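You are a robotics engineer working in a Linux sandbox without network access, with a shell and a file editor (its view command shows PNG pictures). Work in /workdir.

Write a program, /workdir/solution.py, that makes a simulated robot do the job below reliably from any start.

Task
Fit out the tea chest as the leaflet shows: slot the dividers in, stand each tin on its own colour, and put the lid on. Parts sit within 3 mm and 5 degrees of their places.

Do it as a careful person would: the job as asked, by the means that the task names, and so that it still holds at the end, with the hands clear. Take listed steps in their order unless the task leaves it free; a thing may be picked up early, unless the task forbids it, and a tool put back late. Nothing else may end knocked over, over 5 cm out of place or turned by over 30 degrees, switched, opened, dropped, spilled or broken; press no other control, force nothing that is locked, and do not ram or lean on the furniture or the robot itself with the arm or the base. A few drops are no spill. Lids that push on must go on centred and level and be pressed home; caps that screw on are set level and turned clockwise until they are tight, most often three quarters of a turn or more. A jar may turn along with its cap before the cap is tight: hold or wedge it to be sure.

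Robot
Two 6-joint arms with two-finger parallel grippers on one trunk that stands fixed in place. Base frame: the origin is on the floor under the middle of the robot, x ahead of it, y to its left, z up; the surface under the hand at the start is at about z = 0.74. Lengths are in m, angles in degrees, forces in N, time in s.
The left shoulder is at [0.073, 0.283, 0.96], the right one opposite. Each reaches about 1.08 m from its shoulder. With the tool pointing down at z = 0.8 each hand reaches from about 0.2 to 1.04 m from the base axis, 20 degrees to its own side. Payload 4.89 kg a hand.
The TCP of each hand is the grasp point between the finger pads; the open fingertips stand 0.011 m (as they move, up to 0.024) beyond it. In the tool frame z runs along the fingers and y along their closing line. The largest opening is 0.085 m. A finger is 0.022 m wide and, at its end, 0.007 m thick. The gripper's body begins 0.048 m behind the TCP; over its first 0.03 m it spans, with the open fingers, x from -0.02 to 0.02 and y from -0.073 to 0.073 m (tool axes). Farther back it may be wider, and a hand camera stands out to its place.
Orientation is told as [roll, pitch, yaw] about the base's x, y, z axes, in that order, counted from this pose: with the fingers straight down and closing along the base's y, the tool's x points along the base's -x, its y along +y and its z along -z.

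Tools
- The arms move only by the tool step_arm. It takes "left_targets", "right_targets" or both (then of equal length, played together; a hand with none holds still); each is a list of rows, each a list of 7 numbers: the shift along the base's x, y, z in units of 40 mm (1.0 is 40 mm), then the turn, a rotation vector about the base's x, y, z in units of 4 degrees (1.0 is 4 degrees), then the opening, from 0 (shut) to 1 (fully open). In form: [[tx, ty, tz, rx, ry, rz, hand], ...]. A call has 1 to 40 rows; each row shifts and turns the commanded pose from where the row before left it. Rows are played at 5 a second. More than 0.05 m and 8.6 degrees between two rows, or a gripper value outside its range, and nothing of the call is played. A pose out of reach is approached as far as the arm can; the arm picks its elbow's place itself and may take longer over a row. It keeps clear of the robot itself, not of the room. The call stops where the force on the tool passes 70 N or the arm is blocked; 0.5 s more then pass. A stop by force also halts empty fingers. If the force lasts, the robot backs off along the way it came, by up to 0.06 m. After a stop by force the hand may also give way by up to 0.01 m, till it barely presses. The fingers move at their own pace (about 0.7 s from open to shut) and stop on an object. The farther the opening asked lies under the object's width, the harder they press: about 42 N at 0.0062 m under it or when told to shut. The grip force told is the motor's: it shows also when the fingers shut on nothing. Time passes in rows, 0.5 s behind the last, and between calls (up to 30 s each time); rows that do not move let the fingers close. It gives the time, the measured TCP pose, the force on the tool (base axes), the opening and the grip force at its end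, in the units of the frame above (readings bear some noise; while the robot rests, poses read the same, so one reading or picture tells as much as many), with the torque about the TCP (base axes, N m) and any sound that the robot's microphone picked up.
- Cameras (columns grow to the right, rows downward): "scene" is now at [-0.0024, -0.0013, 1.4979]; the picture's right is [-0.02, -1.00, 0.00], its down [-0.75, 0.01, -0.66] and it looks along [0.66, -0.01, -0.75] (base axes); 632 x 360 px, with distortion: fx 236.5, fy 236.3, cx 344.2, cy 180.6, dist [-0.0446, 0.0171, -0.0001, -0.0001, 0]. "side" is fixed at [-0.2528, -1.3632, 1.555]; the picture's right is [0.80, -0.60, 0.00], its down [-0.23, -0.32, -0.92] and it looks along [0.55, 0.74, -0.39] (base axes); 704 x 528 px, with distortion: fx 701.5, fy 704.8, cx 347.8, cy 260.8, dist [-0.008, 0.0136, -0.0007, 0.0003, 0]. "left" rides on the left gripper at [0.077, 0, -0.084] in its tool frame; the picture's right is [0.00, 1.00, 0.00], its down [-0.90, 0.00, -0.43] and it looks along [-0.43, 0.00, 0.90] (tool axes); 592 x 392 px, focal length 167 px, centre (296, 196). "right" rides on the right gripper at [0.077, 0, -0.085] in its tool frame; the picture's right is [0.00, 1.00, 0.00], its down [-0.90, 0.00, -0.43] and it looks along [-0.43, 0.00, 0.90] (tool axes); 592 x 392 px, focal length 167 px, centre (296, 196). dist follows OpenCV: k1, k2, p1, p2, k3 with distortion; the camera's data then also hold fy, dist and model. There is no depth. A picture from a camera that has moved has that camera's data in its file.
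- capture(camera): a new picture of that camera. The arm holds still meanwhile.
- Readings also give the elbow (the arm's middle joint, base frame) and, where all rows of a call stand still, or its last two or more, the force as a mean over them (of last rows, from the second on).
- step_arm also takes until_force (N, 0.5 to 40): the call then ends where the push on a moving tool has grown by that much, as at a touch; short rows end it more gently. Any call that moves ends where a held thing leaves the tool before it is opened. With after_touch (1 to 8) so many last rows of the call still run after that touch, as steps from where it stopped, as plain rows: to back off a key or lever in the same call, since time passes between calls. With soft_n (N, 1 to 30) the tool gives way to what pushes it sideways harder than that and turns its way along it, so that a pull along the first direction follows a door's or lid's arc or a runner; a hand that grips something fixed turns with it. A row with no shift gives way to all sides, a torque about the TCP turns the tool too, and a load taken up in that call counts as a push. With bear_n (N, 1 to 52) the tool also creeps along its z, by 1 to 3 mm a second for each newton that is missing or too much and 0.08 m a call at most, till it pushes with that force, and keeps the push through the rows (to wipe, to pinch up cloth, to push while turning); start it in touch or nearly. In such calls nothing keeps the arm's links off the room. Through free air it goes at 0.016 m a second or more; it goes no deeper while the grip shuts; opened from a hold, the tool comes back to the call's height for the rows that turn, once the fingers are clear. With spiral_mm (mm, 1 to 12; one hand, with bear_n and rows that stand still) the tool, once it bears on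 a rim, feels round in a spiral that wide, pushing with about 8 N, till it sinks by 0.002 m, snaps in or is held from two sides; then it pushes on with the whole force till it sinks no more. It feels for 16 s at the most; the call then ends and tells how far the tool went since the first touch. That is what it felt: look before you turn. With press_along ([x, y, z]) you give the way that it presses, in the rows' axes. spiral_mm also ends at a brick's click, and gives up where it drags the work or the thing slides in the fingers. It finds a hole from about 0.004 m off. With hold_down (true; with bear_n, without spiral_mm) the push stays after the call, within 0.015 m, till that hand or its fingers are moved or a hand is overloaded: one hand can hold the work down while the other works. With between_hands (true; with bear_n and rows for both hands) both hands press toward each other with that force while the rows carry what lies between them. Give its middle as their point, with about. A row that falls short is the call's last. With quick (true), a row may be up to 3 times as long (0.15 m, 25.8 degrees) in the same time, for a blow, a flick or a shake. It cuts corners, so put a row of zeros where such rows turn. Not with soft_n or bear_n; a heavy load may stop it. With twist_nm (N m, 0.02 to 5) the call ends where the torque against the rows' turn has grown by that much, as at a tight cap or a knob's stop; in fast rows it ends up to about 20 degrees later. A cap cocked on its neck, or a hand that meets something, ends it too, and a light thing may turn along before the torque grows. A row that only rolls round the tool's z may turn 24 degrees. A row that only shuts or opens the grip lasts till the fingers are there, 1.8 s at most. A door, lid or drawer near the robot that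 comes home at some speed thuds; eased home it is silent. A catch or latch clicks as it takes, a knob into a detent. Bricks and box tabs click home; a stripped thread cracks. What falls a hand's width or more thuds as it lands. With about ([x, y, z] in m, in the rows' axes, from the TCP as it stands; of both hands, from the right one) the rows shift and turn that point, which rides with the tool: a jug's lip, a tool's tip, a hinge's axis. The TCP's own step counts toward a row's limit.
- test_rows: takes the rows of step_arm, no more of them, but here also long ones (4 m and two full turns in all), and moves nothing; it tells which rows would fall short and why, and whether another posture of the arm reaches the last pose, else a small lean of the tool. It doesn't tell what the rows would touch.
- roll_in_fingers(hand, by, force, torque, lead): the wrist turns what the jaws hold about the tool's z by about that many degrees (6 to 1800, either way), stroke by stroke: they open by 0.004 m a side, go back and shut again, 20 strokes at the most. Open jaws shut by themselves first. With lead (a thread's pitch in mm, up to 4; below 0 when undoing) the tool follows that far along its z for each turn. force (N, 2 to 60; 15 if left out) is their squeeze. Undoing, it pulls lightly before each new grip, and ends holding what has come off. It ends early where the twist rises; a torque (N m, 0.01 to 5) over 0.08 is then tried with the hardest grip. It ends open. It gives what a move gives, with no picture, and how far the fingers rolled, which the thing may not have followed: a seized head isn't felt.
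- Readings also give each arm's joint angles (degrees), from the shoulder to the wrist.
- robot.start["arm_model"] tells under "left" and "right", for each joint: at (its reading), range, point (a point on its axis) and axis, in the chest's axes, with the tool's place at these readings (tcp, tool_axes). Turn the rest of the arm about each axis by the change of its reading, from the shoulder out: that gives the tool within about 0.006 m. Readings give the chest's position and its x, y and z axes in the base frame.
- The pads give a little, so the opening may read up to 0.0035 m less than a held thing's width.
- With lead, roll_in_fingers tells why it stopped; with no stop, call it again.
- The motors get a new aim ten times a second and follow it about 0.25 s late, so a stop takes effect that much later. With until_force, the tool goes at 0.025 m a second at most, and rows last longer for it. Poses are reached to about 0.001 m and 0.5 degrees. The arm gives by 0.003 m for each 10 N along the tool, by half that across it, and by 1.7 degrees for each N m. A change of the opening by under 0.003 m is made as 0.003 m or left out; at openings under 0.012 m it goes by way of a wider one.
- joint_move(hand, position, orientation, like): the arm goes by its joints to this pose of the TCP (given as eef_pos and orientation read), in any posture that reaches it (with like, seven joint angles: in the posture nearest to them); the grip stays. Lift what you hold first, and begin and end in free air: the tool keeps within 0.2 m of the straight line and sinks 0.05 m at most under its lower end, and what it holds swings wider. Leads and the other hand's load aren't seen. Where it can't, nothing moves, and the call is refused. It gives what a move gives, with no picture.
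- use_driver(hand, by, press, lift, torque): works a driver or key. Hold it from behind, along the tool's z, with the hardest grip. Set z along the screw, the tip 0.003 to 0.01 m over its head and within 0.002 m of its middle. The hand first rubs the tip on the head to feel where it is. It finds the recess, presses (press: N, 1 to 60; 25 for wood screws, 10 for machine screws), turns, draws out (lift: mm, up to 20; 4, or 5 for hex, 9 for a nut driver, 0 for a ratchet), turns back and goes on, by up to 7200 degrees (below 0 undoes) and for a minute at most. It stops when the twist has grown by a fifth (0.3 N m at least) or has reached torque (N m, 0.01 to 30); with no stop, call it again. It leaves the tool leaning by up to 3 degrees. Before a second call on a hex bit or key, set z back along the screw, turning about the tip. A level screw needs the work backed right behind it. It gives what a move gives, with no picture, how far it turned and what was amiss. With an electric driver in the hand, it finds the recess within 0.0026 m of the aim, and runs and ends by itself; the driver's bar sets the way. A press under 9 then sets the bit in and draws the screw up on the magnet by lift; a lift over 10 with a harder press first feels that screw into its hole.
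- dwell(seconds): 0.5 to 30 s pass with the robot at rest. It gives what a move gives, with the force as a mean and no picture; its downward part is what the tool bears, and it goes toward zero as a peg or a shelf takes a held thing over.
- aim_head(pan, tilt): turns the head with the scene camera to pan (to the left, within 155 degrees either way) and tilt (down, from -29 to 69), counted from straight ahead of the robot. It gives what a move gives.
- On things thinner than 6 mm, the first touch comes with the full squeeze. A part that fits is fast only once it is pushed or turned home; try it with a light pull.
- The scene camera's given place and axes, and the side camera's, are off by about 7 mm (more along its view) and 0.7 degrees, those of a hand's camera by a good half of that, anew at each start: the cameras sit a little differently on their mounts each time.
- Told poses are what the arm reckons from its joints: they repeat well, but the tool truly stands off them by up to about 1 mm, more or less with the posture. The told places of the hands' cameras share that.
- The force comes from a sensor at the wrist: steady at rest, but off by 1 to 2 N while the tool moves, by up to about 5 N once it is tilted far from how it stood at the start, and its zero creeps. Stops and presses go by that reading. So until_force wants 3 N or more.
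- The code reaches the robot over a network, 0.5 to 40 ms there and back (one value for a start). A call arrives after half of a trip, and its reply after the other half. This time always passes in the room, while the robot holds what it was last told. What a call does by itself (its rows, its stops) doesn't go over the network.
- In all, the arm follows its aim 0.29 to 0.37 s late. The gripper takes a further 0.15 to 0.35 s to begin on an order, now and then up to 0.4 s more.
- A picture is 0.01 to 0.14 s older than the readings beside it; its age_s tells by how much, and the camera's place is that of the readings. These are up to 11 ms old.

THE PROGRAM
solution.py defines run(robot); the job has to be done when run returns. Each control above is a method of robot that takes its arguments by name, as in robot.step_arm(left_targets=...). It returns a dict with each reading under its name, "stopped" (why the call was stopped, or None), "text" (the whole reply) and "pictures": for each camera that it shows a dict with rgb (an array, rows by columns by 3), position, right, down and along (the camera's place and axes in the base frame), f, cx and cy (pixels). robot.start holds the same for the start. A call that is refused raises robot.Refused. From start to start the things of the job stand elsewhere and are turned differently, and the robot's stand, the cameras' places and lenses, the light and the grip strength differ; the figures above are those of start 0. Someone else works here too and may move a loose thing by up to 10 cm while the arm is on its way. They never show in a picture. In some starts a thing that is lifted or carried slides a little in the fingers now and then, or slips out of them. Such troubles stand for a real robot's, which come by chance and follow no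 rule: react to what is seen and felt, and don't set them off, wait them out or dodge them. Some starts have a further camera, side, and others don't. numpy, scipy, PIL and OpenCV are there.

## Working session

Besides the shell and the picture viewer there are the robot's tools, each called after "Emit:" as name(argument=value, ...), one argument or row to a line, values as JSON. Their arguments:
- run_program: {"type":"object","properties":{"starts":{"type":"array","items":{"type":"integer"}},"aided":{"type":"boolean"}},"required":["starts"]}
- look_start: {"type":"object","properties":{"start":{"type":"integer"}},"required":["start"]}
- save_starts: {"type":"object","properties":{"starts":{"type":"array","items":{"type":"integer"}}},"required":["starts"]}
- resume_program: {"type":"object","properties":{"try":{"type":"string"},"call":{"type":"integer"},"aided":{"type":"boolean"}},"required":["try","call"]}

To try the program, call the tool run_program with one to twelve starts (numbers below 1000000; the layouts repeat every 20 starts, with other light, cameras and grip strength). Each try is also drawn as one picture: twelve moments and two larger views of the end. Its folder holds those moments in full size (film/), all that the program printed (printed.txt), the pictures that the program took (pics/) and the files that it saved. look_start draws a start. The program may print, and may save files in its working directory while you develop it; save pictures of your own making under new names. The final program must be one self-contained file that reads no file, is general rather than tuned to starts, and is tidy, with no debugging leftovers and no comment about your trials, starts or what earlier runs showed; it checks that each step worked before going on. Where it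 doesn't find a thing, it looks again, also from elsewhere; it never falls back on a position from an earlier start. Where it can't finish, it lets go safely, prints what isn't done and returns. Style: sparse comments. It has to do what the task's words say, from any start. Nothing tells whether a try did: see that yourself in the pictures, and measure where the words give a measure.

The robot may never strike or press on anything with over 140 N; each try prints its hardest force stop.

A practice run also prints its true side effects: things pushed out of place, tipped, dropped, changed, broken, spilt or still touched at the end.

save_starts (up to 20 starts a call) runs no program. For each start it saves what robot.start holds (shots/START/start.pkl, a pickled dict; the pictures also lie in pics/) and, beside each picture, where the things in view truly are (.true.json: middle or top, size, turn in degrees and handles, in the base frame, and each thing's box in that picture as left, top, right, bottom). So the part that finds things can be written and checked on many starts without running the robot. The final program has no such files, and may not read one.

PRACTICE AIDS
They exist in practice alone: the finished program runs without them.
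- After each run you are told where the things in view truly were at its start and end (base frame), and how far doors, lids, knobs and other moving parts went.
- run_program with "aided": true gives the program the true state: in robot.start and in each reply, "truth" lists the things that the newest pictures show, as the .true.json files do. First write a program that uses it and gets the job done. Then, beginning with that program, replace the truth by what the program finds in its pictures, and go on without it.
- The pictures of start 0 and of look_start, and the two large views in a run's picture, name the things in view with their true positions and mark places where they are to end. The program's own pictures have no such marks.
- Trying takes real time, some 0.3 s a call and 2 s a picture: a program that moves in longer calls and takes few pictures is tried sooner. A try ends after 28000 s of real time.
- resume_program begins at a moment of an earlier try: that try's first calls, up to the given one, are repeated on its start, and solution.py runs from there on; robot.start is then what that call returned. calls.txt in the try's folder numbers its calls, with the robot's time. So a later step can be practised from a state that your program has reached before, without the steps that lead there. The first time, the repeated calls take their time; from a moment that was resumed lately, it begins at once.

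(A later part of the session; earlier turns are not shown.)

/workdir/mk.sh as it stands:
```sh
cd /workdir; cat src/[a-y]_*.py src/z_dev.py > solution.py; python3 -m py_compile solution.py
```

```bash
cd /workdir && sed -n 1,360p src/h_job.py
```

```text
# ---------------------------------------------------------------- the job

CARRY, DIVIDER_CARRY = 0.078, 0.06
FINGER_HALF_WIDTH, FINGER_THICKNESS, TIP_THICKNESS = 0.011, 0.013, 0.007
WRIST = (0, 0, 0.242)
# The forearm passes left of the wrist, and a window sill stands out from the wall.
WRIST_TO_WALL = 0.238
MAX_YAW = 125
# The leaflet leans on the back wall, from about here on.
LEAFLET_X = 0.85
TIN_OPENING, CELL_OPENING, TIN_PLAY = 0.056, 0.052, 0.012


def finger_room(hand, opening, tins):
    """The least gap between the fingers and the tins, seen from above."""
    if not tins:
        return 1.0
    level = np.abs(Pose(hand.x, hand.y, yaw=hand.yaw).local([tin.place for tin in tins]))
    along = np.maximum(level[:, 0] - FINGER_HALF_WIDTH - 0.0003 * abs(hand.pitch), 0)
    across = np.maximum(level[:, 1] - opening / 2 - FINGER_THICKNESS, 0)
    return np.hypot(along, across).min() - TIN_RADIUS


def agree(one, other, distance, angle):
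    return one.apart(other) < distance and abs(wrap(one.yaw - other.yaw)) < angle


def turned_like(pose, other):
    """The pose, by half turns as near to the other's yaw as may be."""
    return pose.but(yaw=other.yaw + wrap(pose.yaw - other.yaw, 180))


class Job:
    def __init__(self, robot):
        self.robot = robot
        self.left, self.right = Arm(robot, "left"), Arm(robot, "right")
        self.arm, self.wall = self.left, None
        self.chest = self.lid = self.lid_rest = None
        self.names, self.tins = {}, {}
        self.slots, self.teas, self.closed = [], [], False

    # ------------------------------------------------------------ getting about

    @property
    def table(self):
        return self.arm.table

    def park(self, arm):
        arm.asked_opening = MAX_OPENING
        y = 0.3 if arm is self.left else -0.33
        arm.travel(Pose(0.47, y, self.table + 0.27), self.table + 0.16)

    def work_with(self, arm):
        if arm is not self.arm:
            self.park(self.arm)
        self.arm, self.chest = arm, self.chest.but(z=arm.table)

    def look_from(self, eye):
        hand = eye_at(eye)
        if self.arm is self.left and self.wall:
            hand = hand.but(y=hand.y - max(hand.world(WRIST)[1] + WRIST_TO_WALL - self.wall, 0))
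        self.arm.travel(hand, min(hand.z, self.table + 0.12))
        return self.arm.look()

    def withdraw(self):
        """Sets what the hand holds back where it was taken, and rises clear of everything."""
        arm = self.arm
        if arm.load:
            arm.travel(arm.taken_at.raised(0.05), arm.taken_at.z + CARRY)
            arm.feel(arm.taken_at.raised(-0.01), force=6)
        if not arm.asked_opening:
            arm.set_opening(arm.opening + 0.01)
        arm.move(arm.aim.but(z=max(arm.aim.z, self.table + 0.14)), stride=0.02, rest=0)

    # ------------------------------------------------------------ the chest

    def chest_box(self):
        return box(self.chest, *CHEST_HALF, RIM)

    def see_chest(self, view, others=(), slack=0.0):
        """Whether the view shows the chest; notes its pose, unless that has changed by less than the slack."""
        pose, support = fit_pose([view], chest_model(self.slots, self.teas, others), self.chest)
        log("chest", pose, support)
        if support > 0.6 and not agree(pose, self.chest, slack, slack * 500):
            self.chest = pose
        return support > 0.6

    def find_chest(self):
        tag("find chest")
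        for dx, dy, height in ((-0.07, 0, 0.26), (-0.12, 0, 0.36), (0, 0.1, 0.32), (0, -0.1, 0.32)):
            view = self.look_from(Pose(self.chest.x + dx, self.chest.y + dy, self.table + height))
            pose, score = search_chest(view, self.chest, 0.16, self.teas)
            log("NOTE search chest", pose, score)
            if score > 0.6:
                self.chest = pose
                if self.see_chest(view):
                    return
        raise Setback("the chest isn't to be seen")

    def hover(self, place, load=lambda hand: (), slack=0.0):
        """Brings the hand to place(), a pose that follows the chest, and makes sure of the chest from there."""
        for found in (False, True):
            self.arm.travel(place(), place().z)
            view = self.arm.look()
            if self.see_chest(view, load(self.arm.pose), slack) or found:
                return view
            self.find_chest()

    def look_down_on_chest(self):
        return self.hover(lambda: eye_at(self.chest.but(yaw=wrap(self.chest.yaw, 90)) * Pose(-0.01, 0, 0.24)))

    def calibrate(self):
        """Finds how the hand's camera sits, from five views of the empty chest."""
        tag("calib")
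        views, chests = [], []
        for back, height, yaw, pitch in ((0.06, 0.22, 0, 0), (0.06, 0.18, 70, 0), (0, 0.22, 0, 15),
                                         (0.06, 0.18, -70, 0), (0.11, 0.15, 0, -22)):
            view = self.look_from(self.chest.but(yaw=yaw) * Pose(-back, 0, height, pitch=pitch))
            view.remount(np.zeros(6))
            self.chest, score = search_chest(view, self.chest, 0.14)
            views.append(view)
            chests.append(fit_pose([view], chest_model(), self.chest, ("x", "y", "z", "yaw"))[0])
        mount, chest, support = calibrate(views, chests)
        log("mount", mount, chest, support)
        if support < 0.8:
            raise Setback("the views of the chest don't agree")
        self.arm.mount, self.arm.gain, self.arm.table = mount, white_balance(views, chest), chest.z
        self.chest = chest
        self.names = self.names or read_patches(views, chest)

    # ------------------------------------------------------------ dividers

    def right_views(self):
        for x, dy, height in ((0.53, -0.25, 0.28), (0.63, -0.25, 0.3), (0.45, -0.1, 0.3), (0.55, -0.4, 0.3)):
            self.arm.asked_opening = MAX_OPENING
            eye = Pose(x, self.chest.y + dy, self.table + height)
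            yield self.look_from(eye), Pose(x + 0.08, eye.y, self.table + TRAY_FLOOR)

    def see_lid(self, view, near, avoid=()):
        pose, score = search_lid(view, near, 0.2, avoid)
        pose, support = fit_pose([view], lid_model, pose)
        log("lid", pose, score, support)
        if score > 0.35 and support > 0.5:
            self.lid = pose
        return score > 0.35 and support > 0.5

    def find_divider(self, kind):
        tag("find divider", kind)
        for view, near in self.right_views():
            self.see_lid(view, near, [self.chest_box()])
            avoid = [self.chest_box()] + ([box(self.lid, *LID_HALF, LID_HEIGHT)] if self.lid else [])
            pose, score = search_divider(view, kind, near, 0.2, avoid)
            log("search divider", pose, score)
            if score > 0.5:
                return fit_pose([view], divider_model(kind), pose, ("y", "yaw"), (3, 2))[0]
        raise Setback(f"no {kind} divider is to be seen")

    def measure_divider(self, kind, divider):
        """Looks at a standing divider from close above."""
        self.arm.asked_opening = 0.014
        for _ in range(3):
            self.arm.travel(divider.raised(0.075), self.table + 0.11)
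            view = self.arm.look()
            divider, support = fit_pose([view], divider_model(kind), divider, ("y", "yaw"))
            divider, clearness = find_end(view, kind, divider)
            log("divider", divider, support, clearness)
            if support < 0.45 or clearness < 0.06 or kind_of(view, divider) != kind:
                break
            if divider.apart(self.arm.pose) < 0.012:
                return divider
        raise Setback(f"the {kind} divider isn't where it was seen")

    def lid_side(self, divider):
        """1 or -1 if the lid is close to the divider's left or right, else 0."""
        if self.lid is None:
            return 0
        outline = divider.local(self.lid.world(edge_rectangle(0 * UP, LID_HALF, count=100, part=1)[:, :3]))
        gap = min(outline[np.abs(outline[:, 0]) < 0.015, 1], key=abs, default=1.0)
        log("gap", gap)
        return np.sign(gap) if abs(gap) < 0.025 else 0

    def nudge_lid(self, divider, side):
        """Slides the lid aside with a fingertip, to make room for the finger next to the divider."""
        arm = self.arm
        arm.asked_opening = 0.004
        start = divider.but(z=self.lid.z + LID_HEIGHT - 0.004 + tip_depth(0.004))
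        arm.move(start.raised(0.008))
        if not arm.feel(start, force=6):
            arm.feel(start * Pose(y=side * (0.0205 - 0.002 - TIP_THICKNESS)), force=8, stride=0.002)
        arm.move(start.raised(0.002), stride=0.004, rest=0)

    def take_divider(self, kind):
        """Returns the divider's pose in the hand."""
        arm, divider = self.arm, self.find_divider(kind)
        tag("divider pre", kind)
        divider = self.measure_divider(kind, divider)
        side = self.lid_side(divider)
        if side:
            self.nudge_lid(divider, side)
            divider = self.measure_divider(kind, divider)
            arm.set_opening(0.01)
        grasp = divider.raised(DIVIDER_HEIGHT + 0.004)
        aside = grasp * Pose(y=-side * 0.001)
        arm.move(aside.raised(0.034))
        if arm.feel(aside.raised(0.012), grasp, force=8):
            raise Setback(f"the fingers met something beside the {kind} divider")
        if not arm.grip(DIVIDER_THICKNESS, 0.0025):
            raise Setback(f"the fingers missed the {kind} divider")
        held = ~arm.pose * divider
        arm.move(grasp.raised(0.02), stride=0.007, rest=0)
        return Pose(held.x, 0, held.z)

    def divider_at(self, slot, held, inward=0.0, height=0.0, pitch=0.0):
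        """The hand's pose that has the divider's near lower corner so far from its home."""
        home, half = slot_pose(self.chest, slot), DIVIDER_LENGTH[slot[0]] / 2
        return home.but(yaw=wrap(home.yaw, 180)) * Pose(inward - half, 0, height, pitch=pitch) * Pose(half) * ~held

    def level_divider(self, slot, held):
        """Rests the divider on the chest's wall, which levels it in the fingers and tells how low it hangs."""
        arm, (kind, x, y, yaw) = self.arm, slot
        wall = min(((kind, *(side * np.sign([x, y]) * np.add(LINER_HALF, LIP_HALF) / 2), yaw) for side in (-1, 1)),
                   key=lambda wall: slot_pose(self.chest, wall).apart(arm.pose))
        tag("divider level", kind)
        self.hover(lambda: self.divider_at(wall, held, height=DIVIDER_CARRY - FLOOR), lambda hand: [divider_box(hand * held, kind)])
        rest = self.divider_at(wall, held, height=RIM - FLOOR)
        if not arm.feel(rest.raised(-0.012), force=10, stride=0.003):
            raise Setback(f"the {kind} divider didn't come to rest on the chest's wall")
        log("hangs", rest.z - arm.pose.z)
        return held.raised(rest.z - arm.pose.z)

    def ease_home(self, home):
        """Jiggles a divider that has caught at a crossing; tells whether it is home."""
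        arm = self.arm
        for x, y in ((-1, 0), (1, 0), (0, -1), (0, 1)):
            log("short of home", arm.pose.z - home.z)
            if not 0.0025 < arm.pose.z - home.z < 0.02:
                break
            aside = home * Pose(0.0012 * x, 0.0012 * y)
            arm.move(aside.but(z=arm.pose.z + 0.005), stride=0.004, rest=1)
            arm.feel(aside.raised(0.008), home.raised(-0.005), force=12, stride=0.002)
        return arm.pose.z - home.z <= 0.0025

    def insert_divider(self, slot, held):
        """The near end goes in first; the far end is then drawn back over the rim till it drops into its slot."""
        arm, kind, depth = self.arm, slot[0], RIM - FLOOR
        for _ in range(3):
            held = self.level_divider(slot, held)
            tag("divider hover", kind)
            arm.move(arm.aim.raised(0.012), stride=0.008, rest=0)
            view = self.hover(lambda: self.divider_at(slot, held, -0.018, depth + 0.012),
                              lambda hand: [divider_box(hand * held, kind)], 0.0015)
            seen, clearness = find_end(view, kind, arm.pose * held, 0.014)
            log("in hand", ~arm.pose * seen, held, clearness)
            if clearness > 0.06:
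                held = ~arm.pose * seen
            arm.move(self.divider_at(slot, held, 0.0015, depth + 0.005, -3), stride=0.012)
            way = ((0.0015, depth - 0.005, -3), (0.0015, depth - 0.005, -1), (-0.0005, depth - 0.0052, -0.7),
                   (-0.002, depth - 0.0055, -0.5), (0, depth - 0.008), (0, depth - 0.018), (0, -0.005))
            arm.feel(*(self.divider_at(slot, held, *stop) for stop in way), force=12, stride=0.0015)
            if self.ease_home(self.divider_at(slot, held)):
                arm.set_opening(0.014)
                arm.move(arm.aim.but(z=self.table + 0.11), rest=0)
                return
            log("NOTE divider not home")
            arm.move(arm.aim.but(z=self.table + DIVIDER_CARRY - held.z), stride=0.005)
        raise Setback(f"the {kind} divider doesn't go into its slots")

    def slot_is_filled(self, slot):
        tag("divider check", slot[0])
        for turn in (45, -45):
            view = self.look_from(self.chest.but(yaw=wrap(self.chest.yaw, 90) + turn) * Pose(-0.09, 0, 0.19))
            home = slot_pose(self.chest, slot)
            pose, support = fit_pose([view], divider_model(slot[0], True), home, ("y", "yaw"), (3, 2))
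            log("slot", slot, ~home * pose, support)
            if support > 0.5 and agree(pose, home, 0.0025, 2):
                return True
        return False

    def fit_divider(self, slot):
        self.insert_divider(slot, self.take_divider(slot[0]))
        if not self.slot_is_filled(slot):
            raise Setback(f"the {slot[0]} divider doesn't show in its slots")
        self.slots.append(slot)

    # ------------------------------------------------------------ tins

    def note_tins(self, view, near, half):
        """Notes the tins that a view shows outside the chest."""
        for tin in search_discs(view, near.but(z=self.table + 0.003), half):
            if outside(tin.place, [self.chest_box()]):
                tea, tin, match = identify(view, tin, self.names)
                if tea not in self.teas and match > (0.65 if tea in self.tins else 0.45):
                    self.tins[tea] = tin

    def survey_tins(self, tea):
        """Looks about till the tin shows upright; returns the views."""
        tag("tin survey")
        self.arm.asked_opening, views = MAX_OPENING, []
        for x, y, height in ((0.58, 0.26, 0.36), (0.68, 0.26, 0.3), (0.55, 0, 0.36), (0.42, 0.2, 0.32)):
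            eye = Pose(x, self.chest.y + y, self.table + height)
            views.append(self.look_from(eye))
            self.note_tins(views[-1], eye.but(x=x + 0.05), 0.3)
            if tea in self.tins:
                break
        return views

    def see_tin(self, view, tea, near, half):
        """The pose of this tea's tin, if the view shows it standing near there."""
        for tin in search_discs(view, near, half) + [near]:
            if tea in teas_like(top_colour(view, tin)):
                tin, support = fit_pose([view], tin_model, tin, ("x", "y"), (3, 2, 2))
                read, tin, match = identify(view, tin, self.names)
                log("tin", tea, read, tin, support, match)
                if read == tea and support > 0.5 and match > 0.75:
                    return tin
        return None

    def look_at_tin(self, tea, tin):
        """The tin's pose and a view from straight above it, if it stands near this pose."""
        tag("tin first", tea)
        self.arm.asked_opening = TIN_OPENING
        for _ in range(3):
            if tin is None:
                break
            view, near = self.look_from(tin.but(yaw=-90).raised(0.205)), tin
            self.note_tins(view, near, 0.13)
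            tin = self.see_tin(view, tea, near, 0.11)
            if tin and tin.apart(near) < 0.015:
                self.tins[tea] = tin
                return tin, view
        return None

    def find_tin(self, tea):
        """Looks where the tin was seen last, then all about, then for its paint alone, in case it has fallen."""
        found = self.look_at_tin(tea, self.tins.get(tea))
        if found:
            return found
        last = self.tins.pop(tea, Pose(0.62, self.chest.y + 0.25))
        views = self.survey_tins(tea)
        found = self.look_at_tin(tea, self.tins.get(tea))
        if found:
            return found
        blot = search_paint(views, tea, self.chest, last.but(z=self.table + TIN_RADIUS))
        log("NOTE blot", blot)
        if blot:
            found = self.look_at_tin(tea, blot.but(z=self.table)) or self.look_at_tin(tea, self.raise_tin(tea, blot))
        if found:
            return found
        raise Setback(f"the {tea} tin isn't to be seen standing")

    def tins_beside(self, tin):
        return [other for tea, other in self.tins.items() if tea not in self.teas and 0.038 < other.apart(tin) < 0.2]

    def plan_grip(self, tea, tin):
        """The hand's pose at the tin and its turn on the way to the cell, with room for the fingers and the forearm."""
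        cell = cell_pose(self.chest, tea)
        placed = [cell_pose(self.chest, other) for other in self.teas]
        others = placed + self.tins_beside(tin)
        best, best_cost = None, np.inf
        for pitch in (0, 6, -6, 12, -12, 18, -18, 25, -25):
```

```bash
cd /workdir && sed -n 360,710p src/h_job.py
```

```text
        for pitch in (0, 6, -6, 12, -12, 18, -18, 25, -25):
            for yaw in range(-MAX_YAW, MAX_YAW + 1, 5):
                grasp = Pose(tin.x, tin.y, tin.z + TIN_HEIGHT + 0.005 + 0.00015 * abs(pitch), yaw, pitch)
                cost = abs(pitch) * 3 + abs(yaw) / 4 + 5e4 * max(0.005 - finger_room(grasp, TIN_OPENING, others), 0)
                if grasp.world(WRIST)[1] > self.wall - WRIST_TO_WALL:
                    continue
                for left_over in (0, 20, -20, 45, -45, 90, -90):
                    if cost + 10 * abs(left_over) >= best_cost:
                        break
                    release = cell.but(yaw=wrap(yaw + cell.yaw - tin.yaw + left_over), pitch=pitch)
                    total = cost + 10 * abs(left_over) + abs(release.yaw) / 4
                    total += 2e5 * max(0.003 - finger_room(release, CELL_OPENING, placed), 0)
                    if abs(release.yaw) <= MAX_YAW and total < best_cost:
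                        best, best_cost = (grasp, release.yaw - yaw), total
        if best is None:
            raise Trouble(f"the {tea} tin stands too near the wall")
        log("grip", *best, best_cost)
        return best

    def grip_tin(self, tea, grasp):
        self.arm.move(grasp.raised(0.026), rest=1)
        if self.arm.feel(grasp, force=6):
            raise Setback(f"the fingers met something beside the {tea} tin")
        if not self.arm.grip(2 * TIN_RADIUS - 0.001, 0.004):
            raise Setback(f"the fingers missed the {tea} tin")

    def release_tin(self, tea, release):
        """Lowers the held tin to the floor of its cell and lets go; returns the hand's pose there."""
        arm = self.arm
        arm.feel(release.raised(0.002), force=5, stride=0.005)
        if arm.pose.z - release.z > 0.02:
            raise Setback(f"the {tea} tin doesn't go into its cell")
        arm.move(release.but(z=arm.pose.z + 0.001))
        arm.feel(arm.aim.raised(-0.012), force=4, stride=0.002)
        log("short of home", arm.pose.z - release.z)
        released = arm.pose.but(z=release.z)
        arm.set_opening(CELL_OPENING)
        arm.move(arm.aim.raised(0.03), stride=0.015, rest=0)
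        return released

    def move_tin(self, tea):
        """Takes the tin from where it stands to its cell; returns the pose in which the hand let go."""
        arm, (tin, above) = self.arm, self.find_tin(tea)
        grasp, spin = self.plan_grip(tea, tin)
        tag("tin pre", tea)
        arm.travel(grasp.raised(0.032), self.table + 0.105)
        view = arm.look()
        again = self.see_tin(view, tea, tin, 0.11)
        if again is None or not agree(again, tin, 0.006, 5):
            if again:
                self.tins[tea] = again
            raise Setback(f"the {tea} tin has been moved")
        grip = ~tin * grasp
        tin, support = fit_pose([above, view], tin_model, tin, ("x", "y", "z"), (3, 2, 2))
        log("tin joint", tin, support)
        self.grip_tin(tea, tin * grip)
        held = (~arm.pose * tin).but(y=0)
        turn = tin.yaw + spin - self.chest.yaw

        def release():
            return Pose(*arm.lead) * cell_pose(self.chest, tea) * Pose(yaw=turn) * ~held

        tag("tin hover", tea)
        self.hover(lambda: release().raised(CARRY - FLOOR), lambda hand: tin_boxes(hand * held), 0.002)
        arm.move(release().raised(0.066))
        return self.release_tin(tea, release())

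    def stand_tin(self, tea):
        """Stands the tin in its cell, then takes it again just as it was let go till it is in the middle."""
        self.teas = [other for other in self.teas if other != tea]
        hand = self.move_tin(tea)
        self.teas.append(tea)
        self.tins[tea] = cell_pose(self.chest, tea)
        for limit, trust in ((0.0016, 0.4), (0.0016, 0), (0.002, 0), (0.0024, 0)):
            tag("tin check", tea)
            view, cell = self.look_down_on_chest(), cell_pose(self.chest, tea)
            tin = self.see_tin(view, tea, cell, 0.012)
            log("check", tea, tin and (~cell * tin).but(yaw=wrap(tin.yaw - cell.yaw)))
            if tin and agree(tin, cell, 0.0035, 2):
                self.arm.lead += trust * (cell.place - tin.place)
            if tin and agree(tin, cell, limit, limit * 1600):
                return
            if tin is None or not agree(tin, cell, 0.005, 10):
                break
            self.arm.travel(hand.raised(0.03), self.table + 0.105)
            self.grip_tin(tea, hand)
            held = ~self.arm.pose * tin.but(yaw=cell.yaw + wrap(tin.yaw - cell.yaw))
            self.arm.move(hand.raised(0.004), stride=0.004, rest=0)
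            hand = self.release_tin(tea, cell * ~held)
        self.tins[tea] = tin or cell
        raise Setback(f"the {tea} tin isn't in the middle of its cell")

    def misplaced_tins(self):
        tag("tin audit")
        view, misplaced = self.look_down_on_chest(), []
        for tea in TEAS:
            cell = cell_pose(self.chest, tea)
            tin = self.see_tin(view, tea, cell, 0.012)
            log("audit", tea, tin and (~cell * tin).but(yaw=wrap(tin.yaw - cell.yaw)))
            if tin is None or not agree(tin, cell, 0.0026, 4.5):
                self.tins[tea] = tin or cell
                misplaced.append(tea)
        return misplaced

    # ------------------------------------------------------------ a tin that has fallen

    def measure_fallen(self, tea, near):
        """The tin's pose, from views all round a place."""
        tag("fallen", tea)
        self.arm.asked_opening = MAX_OPENING
        views = [self.look_from(Pose(min(near.x + dx, 0.76), near.y + dy, self.table + 0.21, yaw))
                 for dx, dy, yaw in ((-0.06, -0.06, 0), (0.02, -0.09, 0), (0.08, 0.04, -90), (0, 0, -90), (-0.08, 0.05, -90))]
        self.note_tins(views[3], near, 0.13)
        tin, score = fit_fallen(views, tea, self.chest, near)
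        ends = [(end, band_shows(views, end)) for end in (tin, tin * Pose(roll=180))]
        log("NOTE fallen", tin, score, ends[0][1], ends[1][1])
        if score < 0.25 and best_of(ends)[1] < 5:
            raise Setback(f"the {tea} tin isn't to be seen")
        self.tins[tea] = Pose(tin.x, tin.y, self.table + 0.003)
        return best_of(ends)[0]

    def plan_turn(self, tin, room):
        """How to take a fallen tin and set it down on bare table: the hand's two poses and the width in between."""
        floor = box(Pose(z=self.table - 0.1), 2, 2, 0.1)
        boxes = walls(self.chest, CHEST_HALF, 0.014, RIM) + chest_boxes(self.chest, self.slots, self.teas)
        boxes += [part for other in self.tins_beside(tin) for part in tin_boxes(other)]
        boxes += [floor, box(Pose(max(tin.x + 0.045, LEAFLET_X) + 0.5), 0.5, 2, 2)]
        plans = []
        for grip, width in tin_grips():
            hand = Pose.of(tin.world(grip.place), tin.axes @ grip.axes, 0)
            steep = tin.apart(room) < 0.05 and abs(hand.yaw + 90) < 30
            if (abs(hand.yaw) > MAX_YAW or abs(hand.roll) > 20 or not (-43 < hand.pitch < 53 if steep else abs(hand.pitch) < 26)
                    or hand.world(WRIST)[1] > self.wall - WRIST_TO_WALL):
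                continue
            release, points = set_down(~grip, room), hand_points(width + TIN_PLAY)
            gap = min(clearance(hand.world(points), boxes), clearance(release.world(points), [floor]))
            merit = 60 * (release * ~grip).axes[2, 2] + 2e4 * min(gap, 0.005) + 1e3 * min(gap, 0.012)
            merit -= 800 * np.linalg.norm(grip.place) + 0.004 * (hand.pitch ** 2 + release.pitch ** 2) + abs(hand.roll)
            plans.append((hand, release, width, gap, merit - abs(hand.yaw - release.yaw) / 30))
        if not plans or best_of(plans)[3] < -0.003:
            raise Trouble("there is no room for the fingers beside it")
        log("NOTE turn", *best_of(plans))
        return best_of(plans)[:3]

    def raise_tin(self, tea, near):
        """Carries a tin that lies or leans to bare table and turns it there till it stands; returns that place."""
        arm = self.arm
        tag("room")
        room, free = search_room(self.look_from(Pose(0.34, 0.12, self.table + 0.3)), self.table)
        log("NOTE room", room, free)
        for _ in range(4):
            tin = self.measure_fallen(tea, near)
            if tin.apart(room) < 0.05 and tin.axes[2, 2] > 0.9:
                break
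            hand, release, width = self.plan_turn(tin, room)
            arm.asked_opening = width + TIN_PLAY
            arm.travel(hand.raised(0.06), self.table + 0.15)
            if arm.feel(hand, force=7) and arm.pose.z - hand.z > 0.005:
                raise Setback(f"the fingers met something beside the {tea} tin")
            if not arm.grip(width - 0.001, 0.005):
                raise Setback(f"the fingers missed the {tea} tin")
            self.tins[tea] = room
            height = max(hand.z + 0.05, self.table + 0.13)
            arm.move(hand.but(z=height), release.but(z=height), release.raised(0.015))
            arm.feel(release.raised(-0.01), force=5, stride=0.003)
            arm.set_opening(width + TIN_PLAY)
            arm.move(arm.aim.but(z=height), stride=0.015, rest=0)
            near = room.raised(TIN_RADIUS)
            if (release * ~hand * tin).axes[2, 2] > 0.9:
                break
        return room

    # ------------------------------------------------------------ the lid

    def find_lid(self):
        """Notes the lid's pose, be it on its tray or on the chest; returns a view from above it."""
        tag("find lid")
        for view, near in self.right_views():
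            rough, score = best_of([search_lid(view, near, 0.2, [self.chest_box()]),
                                    search_lid(view, self.chest.raised(RIM), 0.2)])
            log("rough lid", rough, score)
            if score < 0.25:
                continue
            view = self.look_from(Pose(rough.x - 0.05, rough.y, rough.z + 0.26))
            guesses = [search_lid(view, rough.but(z=self.table + level), 0.05)[0] for level in (TRAY_FLOOR, 0.025, 0.045)]
            lid, support = measure_lid([view], guesses + [guess * Pose(yaw=90) for guess in guesses])
            log("lid", lid, support)
            if support > 0.7:
                self.lid = lid
                return view
        raise Setback("the lid isn't to be seen")

    def take_lid(self, above, goal):
        """Takes the lid by its knob, with the wrist's turn toward the goal shared out; returns its pose in the hand."""
        arm = self.arm
        grip = Pose(z=KNOB_TOP + 0.003, yaw=-wrap(goal.yaw - self.lid.yaw, 180) / 2 - self.lid.yaw)
        arm.asked_opening = 0.05
        tag("lid pre")
        arm.travel((self.lid * grip).raised(0.035), self.table + 0.15)
        lid, support = measure_lid([above, arm.look()], [self.lid])
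        log("lid", lid, support)
        if support < 0.65:
            raise Setback("the lid has been moved")
        arm.move(lid * grip.raised(0.026), rest=1)
        if arm.feel(lid * grip, force=6):
            raise Setback("the fingers met something beside the knob")
        if not arm.grip(0.023, 0.006):
            raise Setback("the fingers missed the knob")
        held = ~arm.pose * lid
        arm.move(arm.aim.raised(0.02), stride=0.007, rest=0)
        return held

    def lower_lid(self, hand, force):
        arm = self.arm
        arm.move(hand.raised(0.035), stride=0.01)
        arm.feel(hand.raised(-0.01), force=force, stride=0.003)
        log("short of home", arm.pose.z - hand.z)
        arm.set_opening(0.05)
        arm.move(arm.aim.raised(0.04), stride=0.015, rest=0)

    def lid_is_home(self):
        """Presses on the knob, whose height tells whether the lid is down all round."""
        arm, seat = self.arm, turned_like(self.chest, self.lid).raised(SHOULDER)
        log("check lid", ~seat * self.lid)
        if not agree(self.lid, seat, 0.003, 2):
            return False
        knob = Pose(self.lid.x, self.lid.y, seat.z + KNOB_TOP + tip_depth(0))
        arm.asked_opening = 0.004
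        arm.move(knob.raised(0.025))
        arm.feel(knob.raised(-0.008), force=15, stride=0.003)
        high = arm.pose.z - knob.z
        log("NOTE knob", high)
        arm.move(knob.raised(0.05), rest=0)
        return abs(high) < 0.0025

    def put_lid_on(self):
        arm, above = self.arm, self.find_lid()
        self.lid_rest = self.lid_rest or self.lid
        held = self.take_lid(above, self.chest)

        def seat():
            return turned_like(self.chest, arm.pose * held).raised(SHOULDER)

        tag("lid hover")
        for _ in range(3):
            view = self.hover(lambda: seat().but(z=self.table + CARRY) * ~held, lambda hand: lid_walls(hand * held), 0.003)
            expected = arm.pose * held
            lid, support = measure_lid([view], [expected * Pose(yaw=turn) for turn in (0, -12, 12)])
            log("in hand", ~expected * lid, support)
            if support < 0.6:
                raise Setback("the lid isn't to be seen in the hand")
            held = ~arm.pose * lid
            if agree(lid, expected, 0.003, 2):
                break
        self.lower_lid(seat() * ~held, 20)
        tag("lid check")
        view = self.look_from(Pose(self.chest.x - 0.06, self.chest.y, self.table + 0.26))
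        self.lid, support = measure_lid([view], [self.chest.raised(SHOULDER)])
        if support < 0.7 or not self.lid_is_home():
            raise Setback("the lid doesn't sit home")

    def close_chest(self):
        """After a mishap, the lid is laid back where it lay, so that the tins can be seen to first."""
        self.work_with(self.right)
        if self.lid_rest:
            above = self.find_lid()
            if self.lid_is_home():
                return
            if self.lid.apart(self.lid_rest) > 0.05:
                held = self.take_lid(above, self.lid_rest)
                hand = turned_like(self.lid_rest, self.arm.pose * held) * ~held
                self.arm.travel(hand.raised(0.04), self.table + CARRY + 0.02 - held.z)
                self.lower_lid(hand, 6)
            self.stand_tins([])
            self.work_with(self.right)
        self.look_down_on_chest()
        self.put_lid_on()

    # ------------------------------------------------------------ all of it

    def attempt(self, step, *arguments):
        for _ in range(5):
            try:
                return step(*arguments)
            except Setback as setback:
                log("SETBACK", setback)
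                last = setback
                self.withdraw()
                if isinstance(setback, Slip):
                    tag("slip")
                    self.arm.asked_opening = MAX_OPENING
                    self.arm.move(self.arm.aim.but(z=self.table + 0.2))
                    self.arm.look()
        raise Trouble(last)

    def get_ready(self):
        self.chest = search_chest(View(self.robot.start["pictures"]["scene"]), Pose(0.62, 0, self.table), 0.3)[0]
        self.left.move(self.left.aim.but(y=min(self.left.aim.y, 0.3)), rest=0)
        self.park(self.right)
        self.attempt(self.calibrate)
        self.wall, clearness = search_wall(self.look_from(Pose(0.55, 0.3, self.table + 0.33)), self.table)
        log("wall", self.wall, clearness)
        self.work_with(self.right)
        self.attempt(self.calibrate)

    def stand_tins(self, misplaced):
        self.work_with(self.left)
        self.attempt(self.look_down_on_chest)
        for _ in range(3):
            for tea in misplaced:
                try:
                    self.attempt(self.stand_tin, tea)
                except Trouble as trouble:
                    print(f"The {tea} tin has to wait: {trouble}.")
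                    self.withdraw()
            misplaced = self.attempt(self.misplaced_tins)
            if not misplaced:
                return
        self.teas = [tea for tea in self.teas if tea not in misplaced]
        raise Trouble("not all tins stay in their places")

    def run(self):
        self.get_ready()
        for slot in SLOTS:
            self.attempt(self.fit_divider, slot)
        self.stand_tins(list(TEAS))
        self.attempt(self.close_chest)
        self.closed = True
        self.park(self.right)

    def give_up(self, reason):
        left_over = [f"a {slot[0]} divider" for slot in SLOTS if slot not in self.slots]
        left_over += [f"the {tea} tin" for tea in TEAS if tea not in self.teas] + ["the lid"] * (not self.closed)
        print(f"Stopped: {reason}. Not in place: {', '.join(left_over) or 'nothing'}.")
        try:
            self.withdraw()
            self.park(self.arm)
        except (Trouble, self.robot.Refused) as trouble:
            print(f"The hand isn't clear: {trouble}.")


def run(robot):
    job = Job(robot)
    try:
        job.run()
    except (Trouble, robot.Refused) as trouble:
        job.give_up(trouble)
```

```bash
cd /workdir && sh mk.sh && cp -r src old/src_022 && cat dig.py | head -60
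```

```text
from dev import *
import re
for run in sys.argv[1:]:
    L=open(run+'/log.txt').read().split('\n')
    print('==',run)
    prev=None; n=0; checks=[]
    for l in L:
        m=re.match(r'   (\d+) [lr] ',l)
        if m: n=int(m.group(1))
        if 'SETBACK' in l or 'Trouble' in l and 'raise' not in l or 'Error' in l or 'NOTE' in l: print('  ',l[:150])
        if m and 'stopped' in l and 'TOUCH' not in l: print('  ',l[:330])
        if 'HELD' in l:
            m=re.search(r"'(.*?)', <(.*?) \|.*'tilt', (\S+)\)",l)
            cur=(m.group(1),np.array(m.group(2).split(),float),float(m.group(3))) if m else None
            if prev and cur and prev[0]==cur[0] and n-prev[3]<4 and (np.linalg.norm(prev[1]-cur[1])>2.5): print('   slide at',n,prev[:3],'->',cur)
            if prev and not cur and n-prev[3]<4: print('   lost at',n,prev[:3])
            prev=cur and (*cur,n)
        m=re.search(r'short of home (\S+)',l)
        if m and abs(float(m.group(1)))>0.0015: print('  ',l)
        m=re.search(r'\] check (\w+) (.*)',l)
        if m:
            if 'None' in l: checks.append(m.group(1)[:3]+':None')
            else:
                v=[float(a) for a in re.findall(r'-?\d+\.\d+',m.group(2))]
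                checks.append('%s:%.1f/%.0f'%(m.group(1)[:3],np.hypot(v[0],v[1]),v[3]))
    print('   checks',' '.join(checks))
    vs=pickle.load(open(run+'/views.pkl','rb')); T={}
    for v in vs:
        if v['tag'][0] in('tin audit',): T={t['name']:t for t in v['truth'] or []}
    if 'tea chest' in T:
        c=T['tea chest']; c=Pose(*c['centre'][:2],.74,c['yaw'])
        print('   true',' '.join('%.1f/%.0f'%(1000*Pose(*T[k+' tin']['centre']).apart(cell_pose(c,k)),wrap(T[k+' tin']['yaw']-c.yaw)) for k in TEAS if k+' tin' in T))
```

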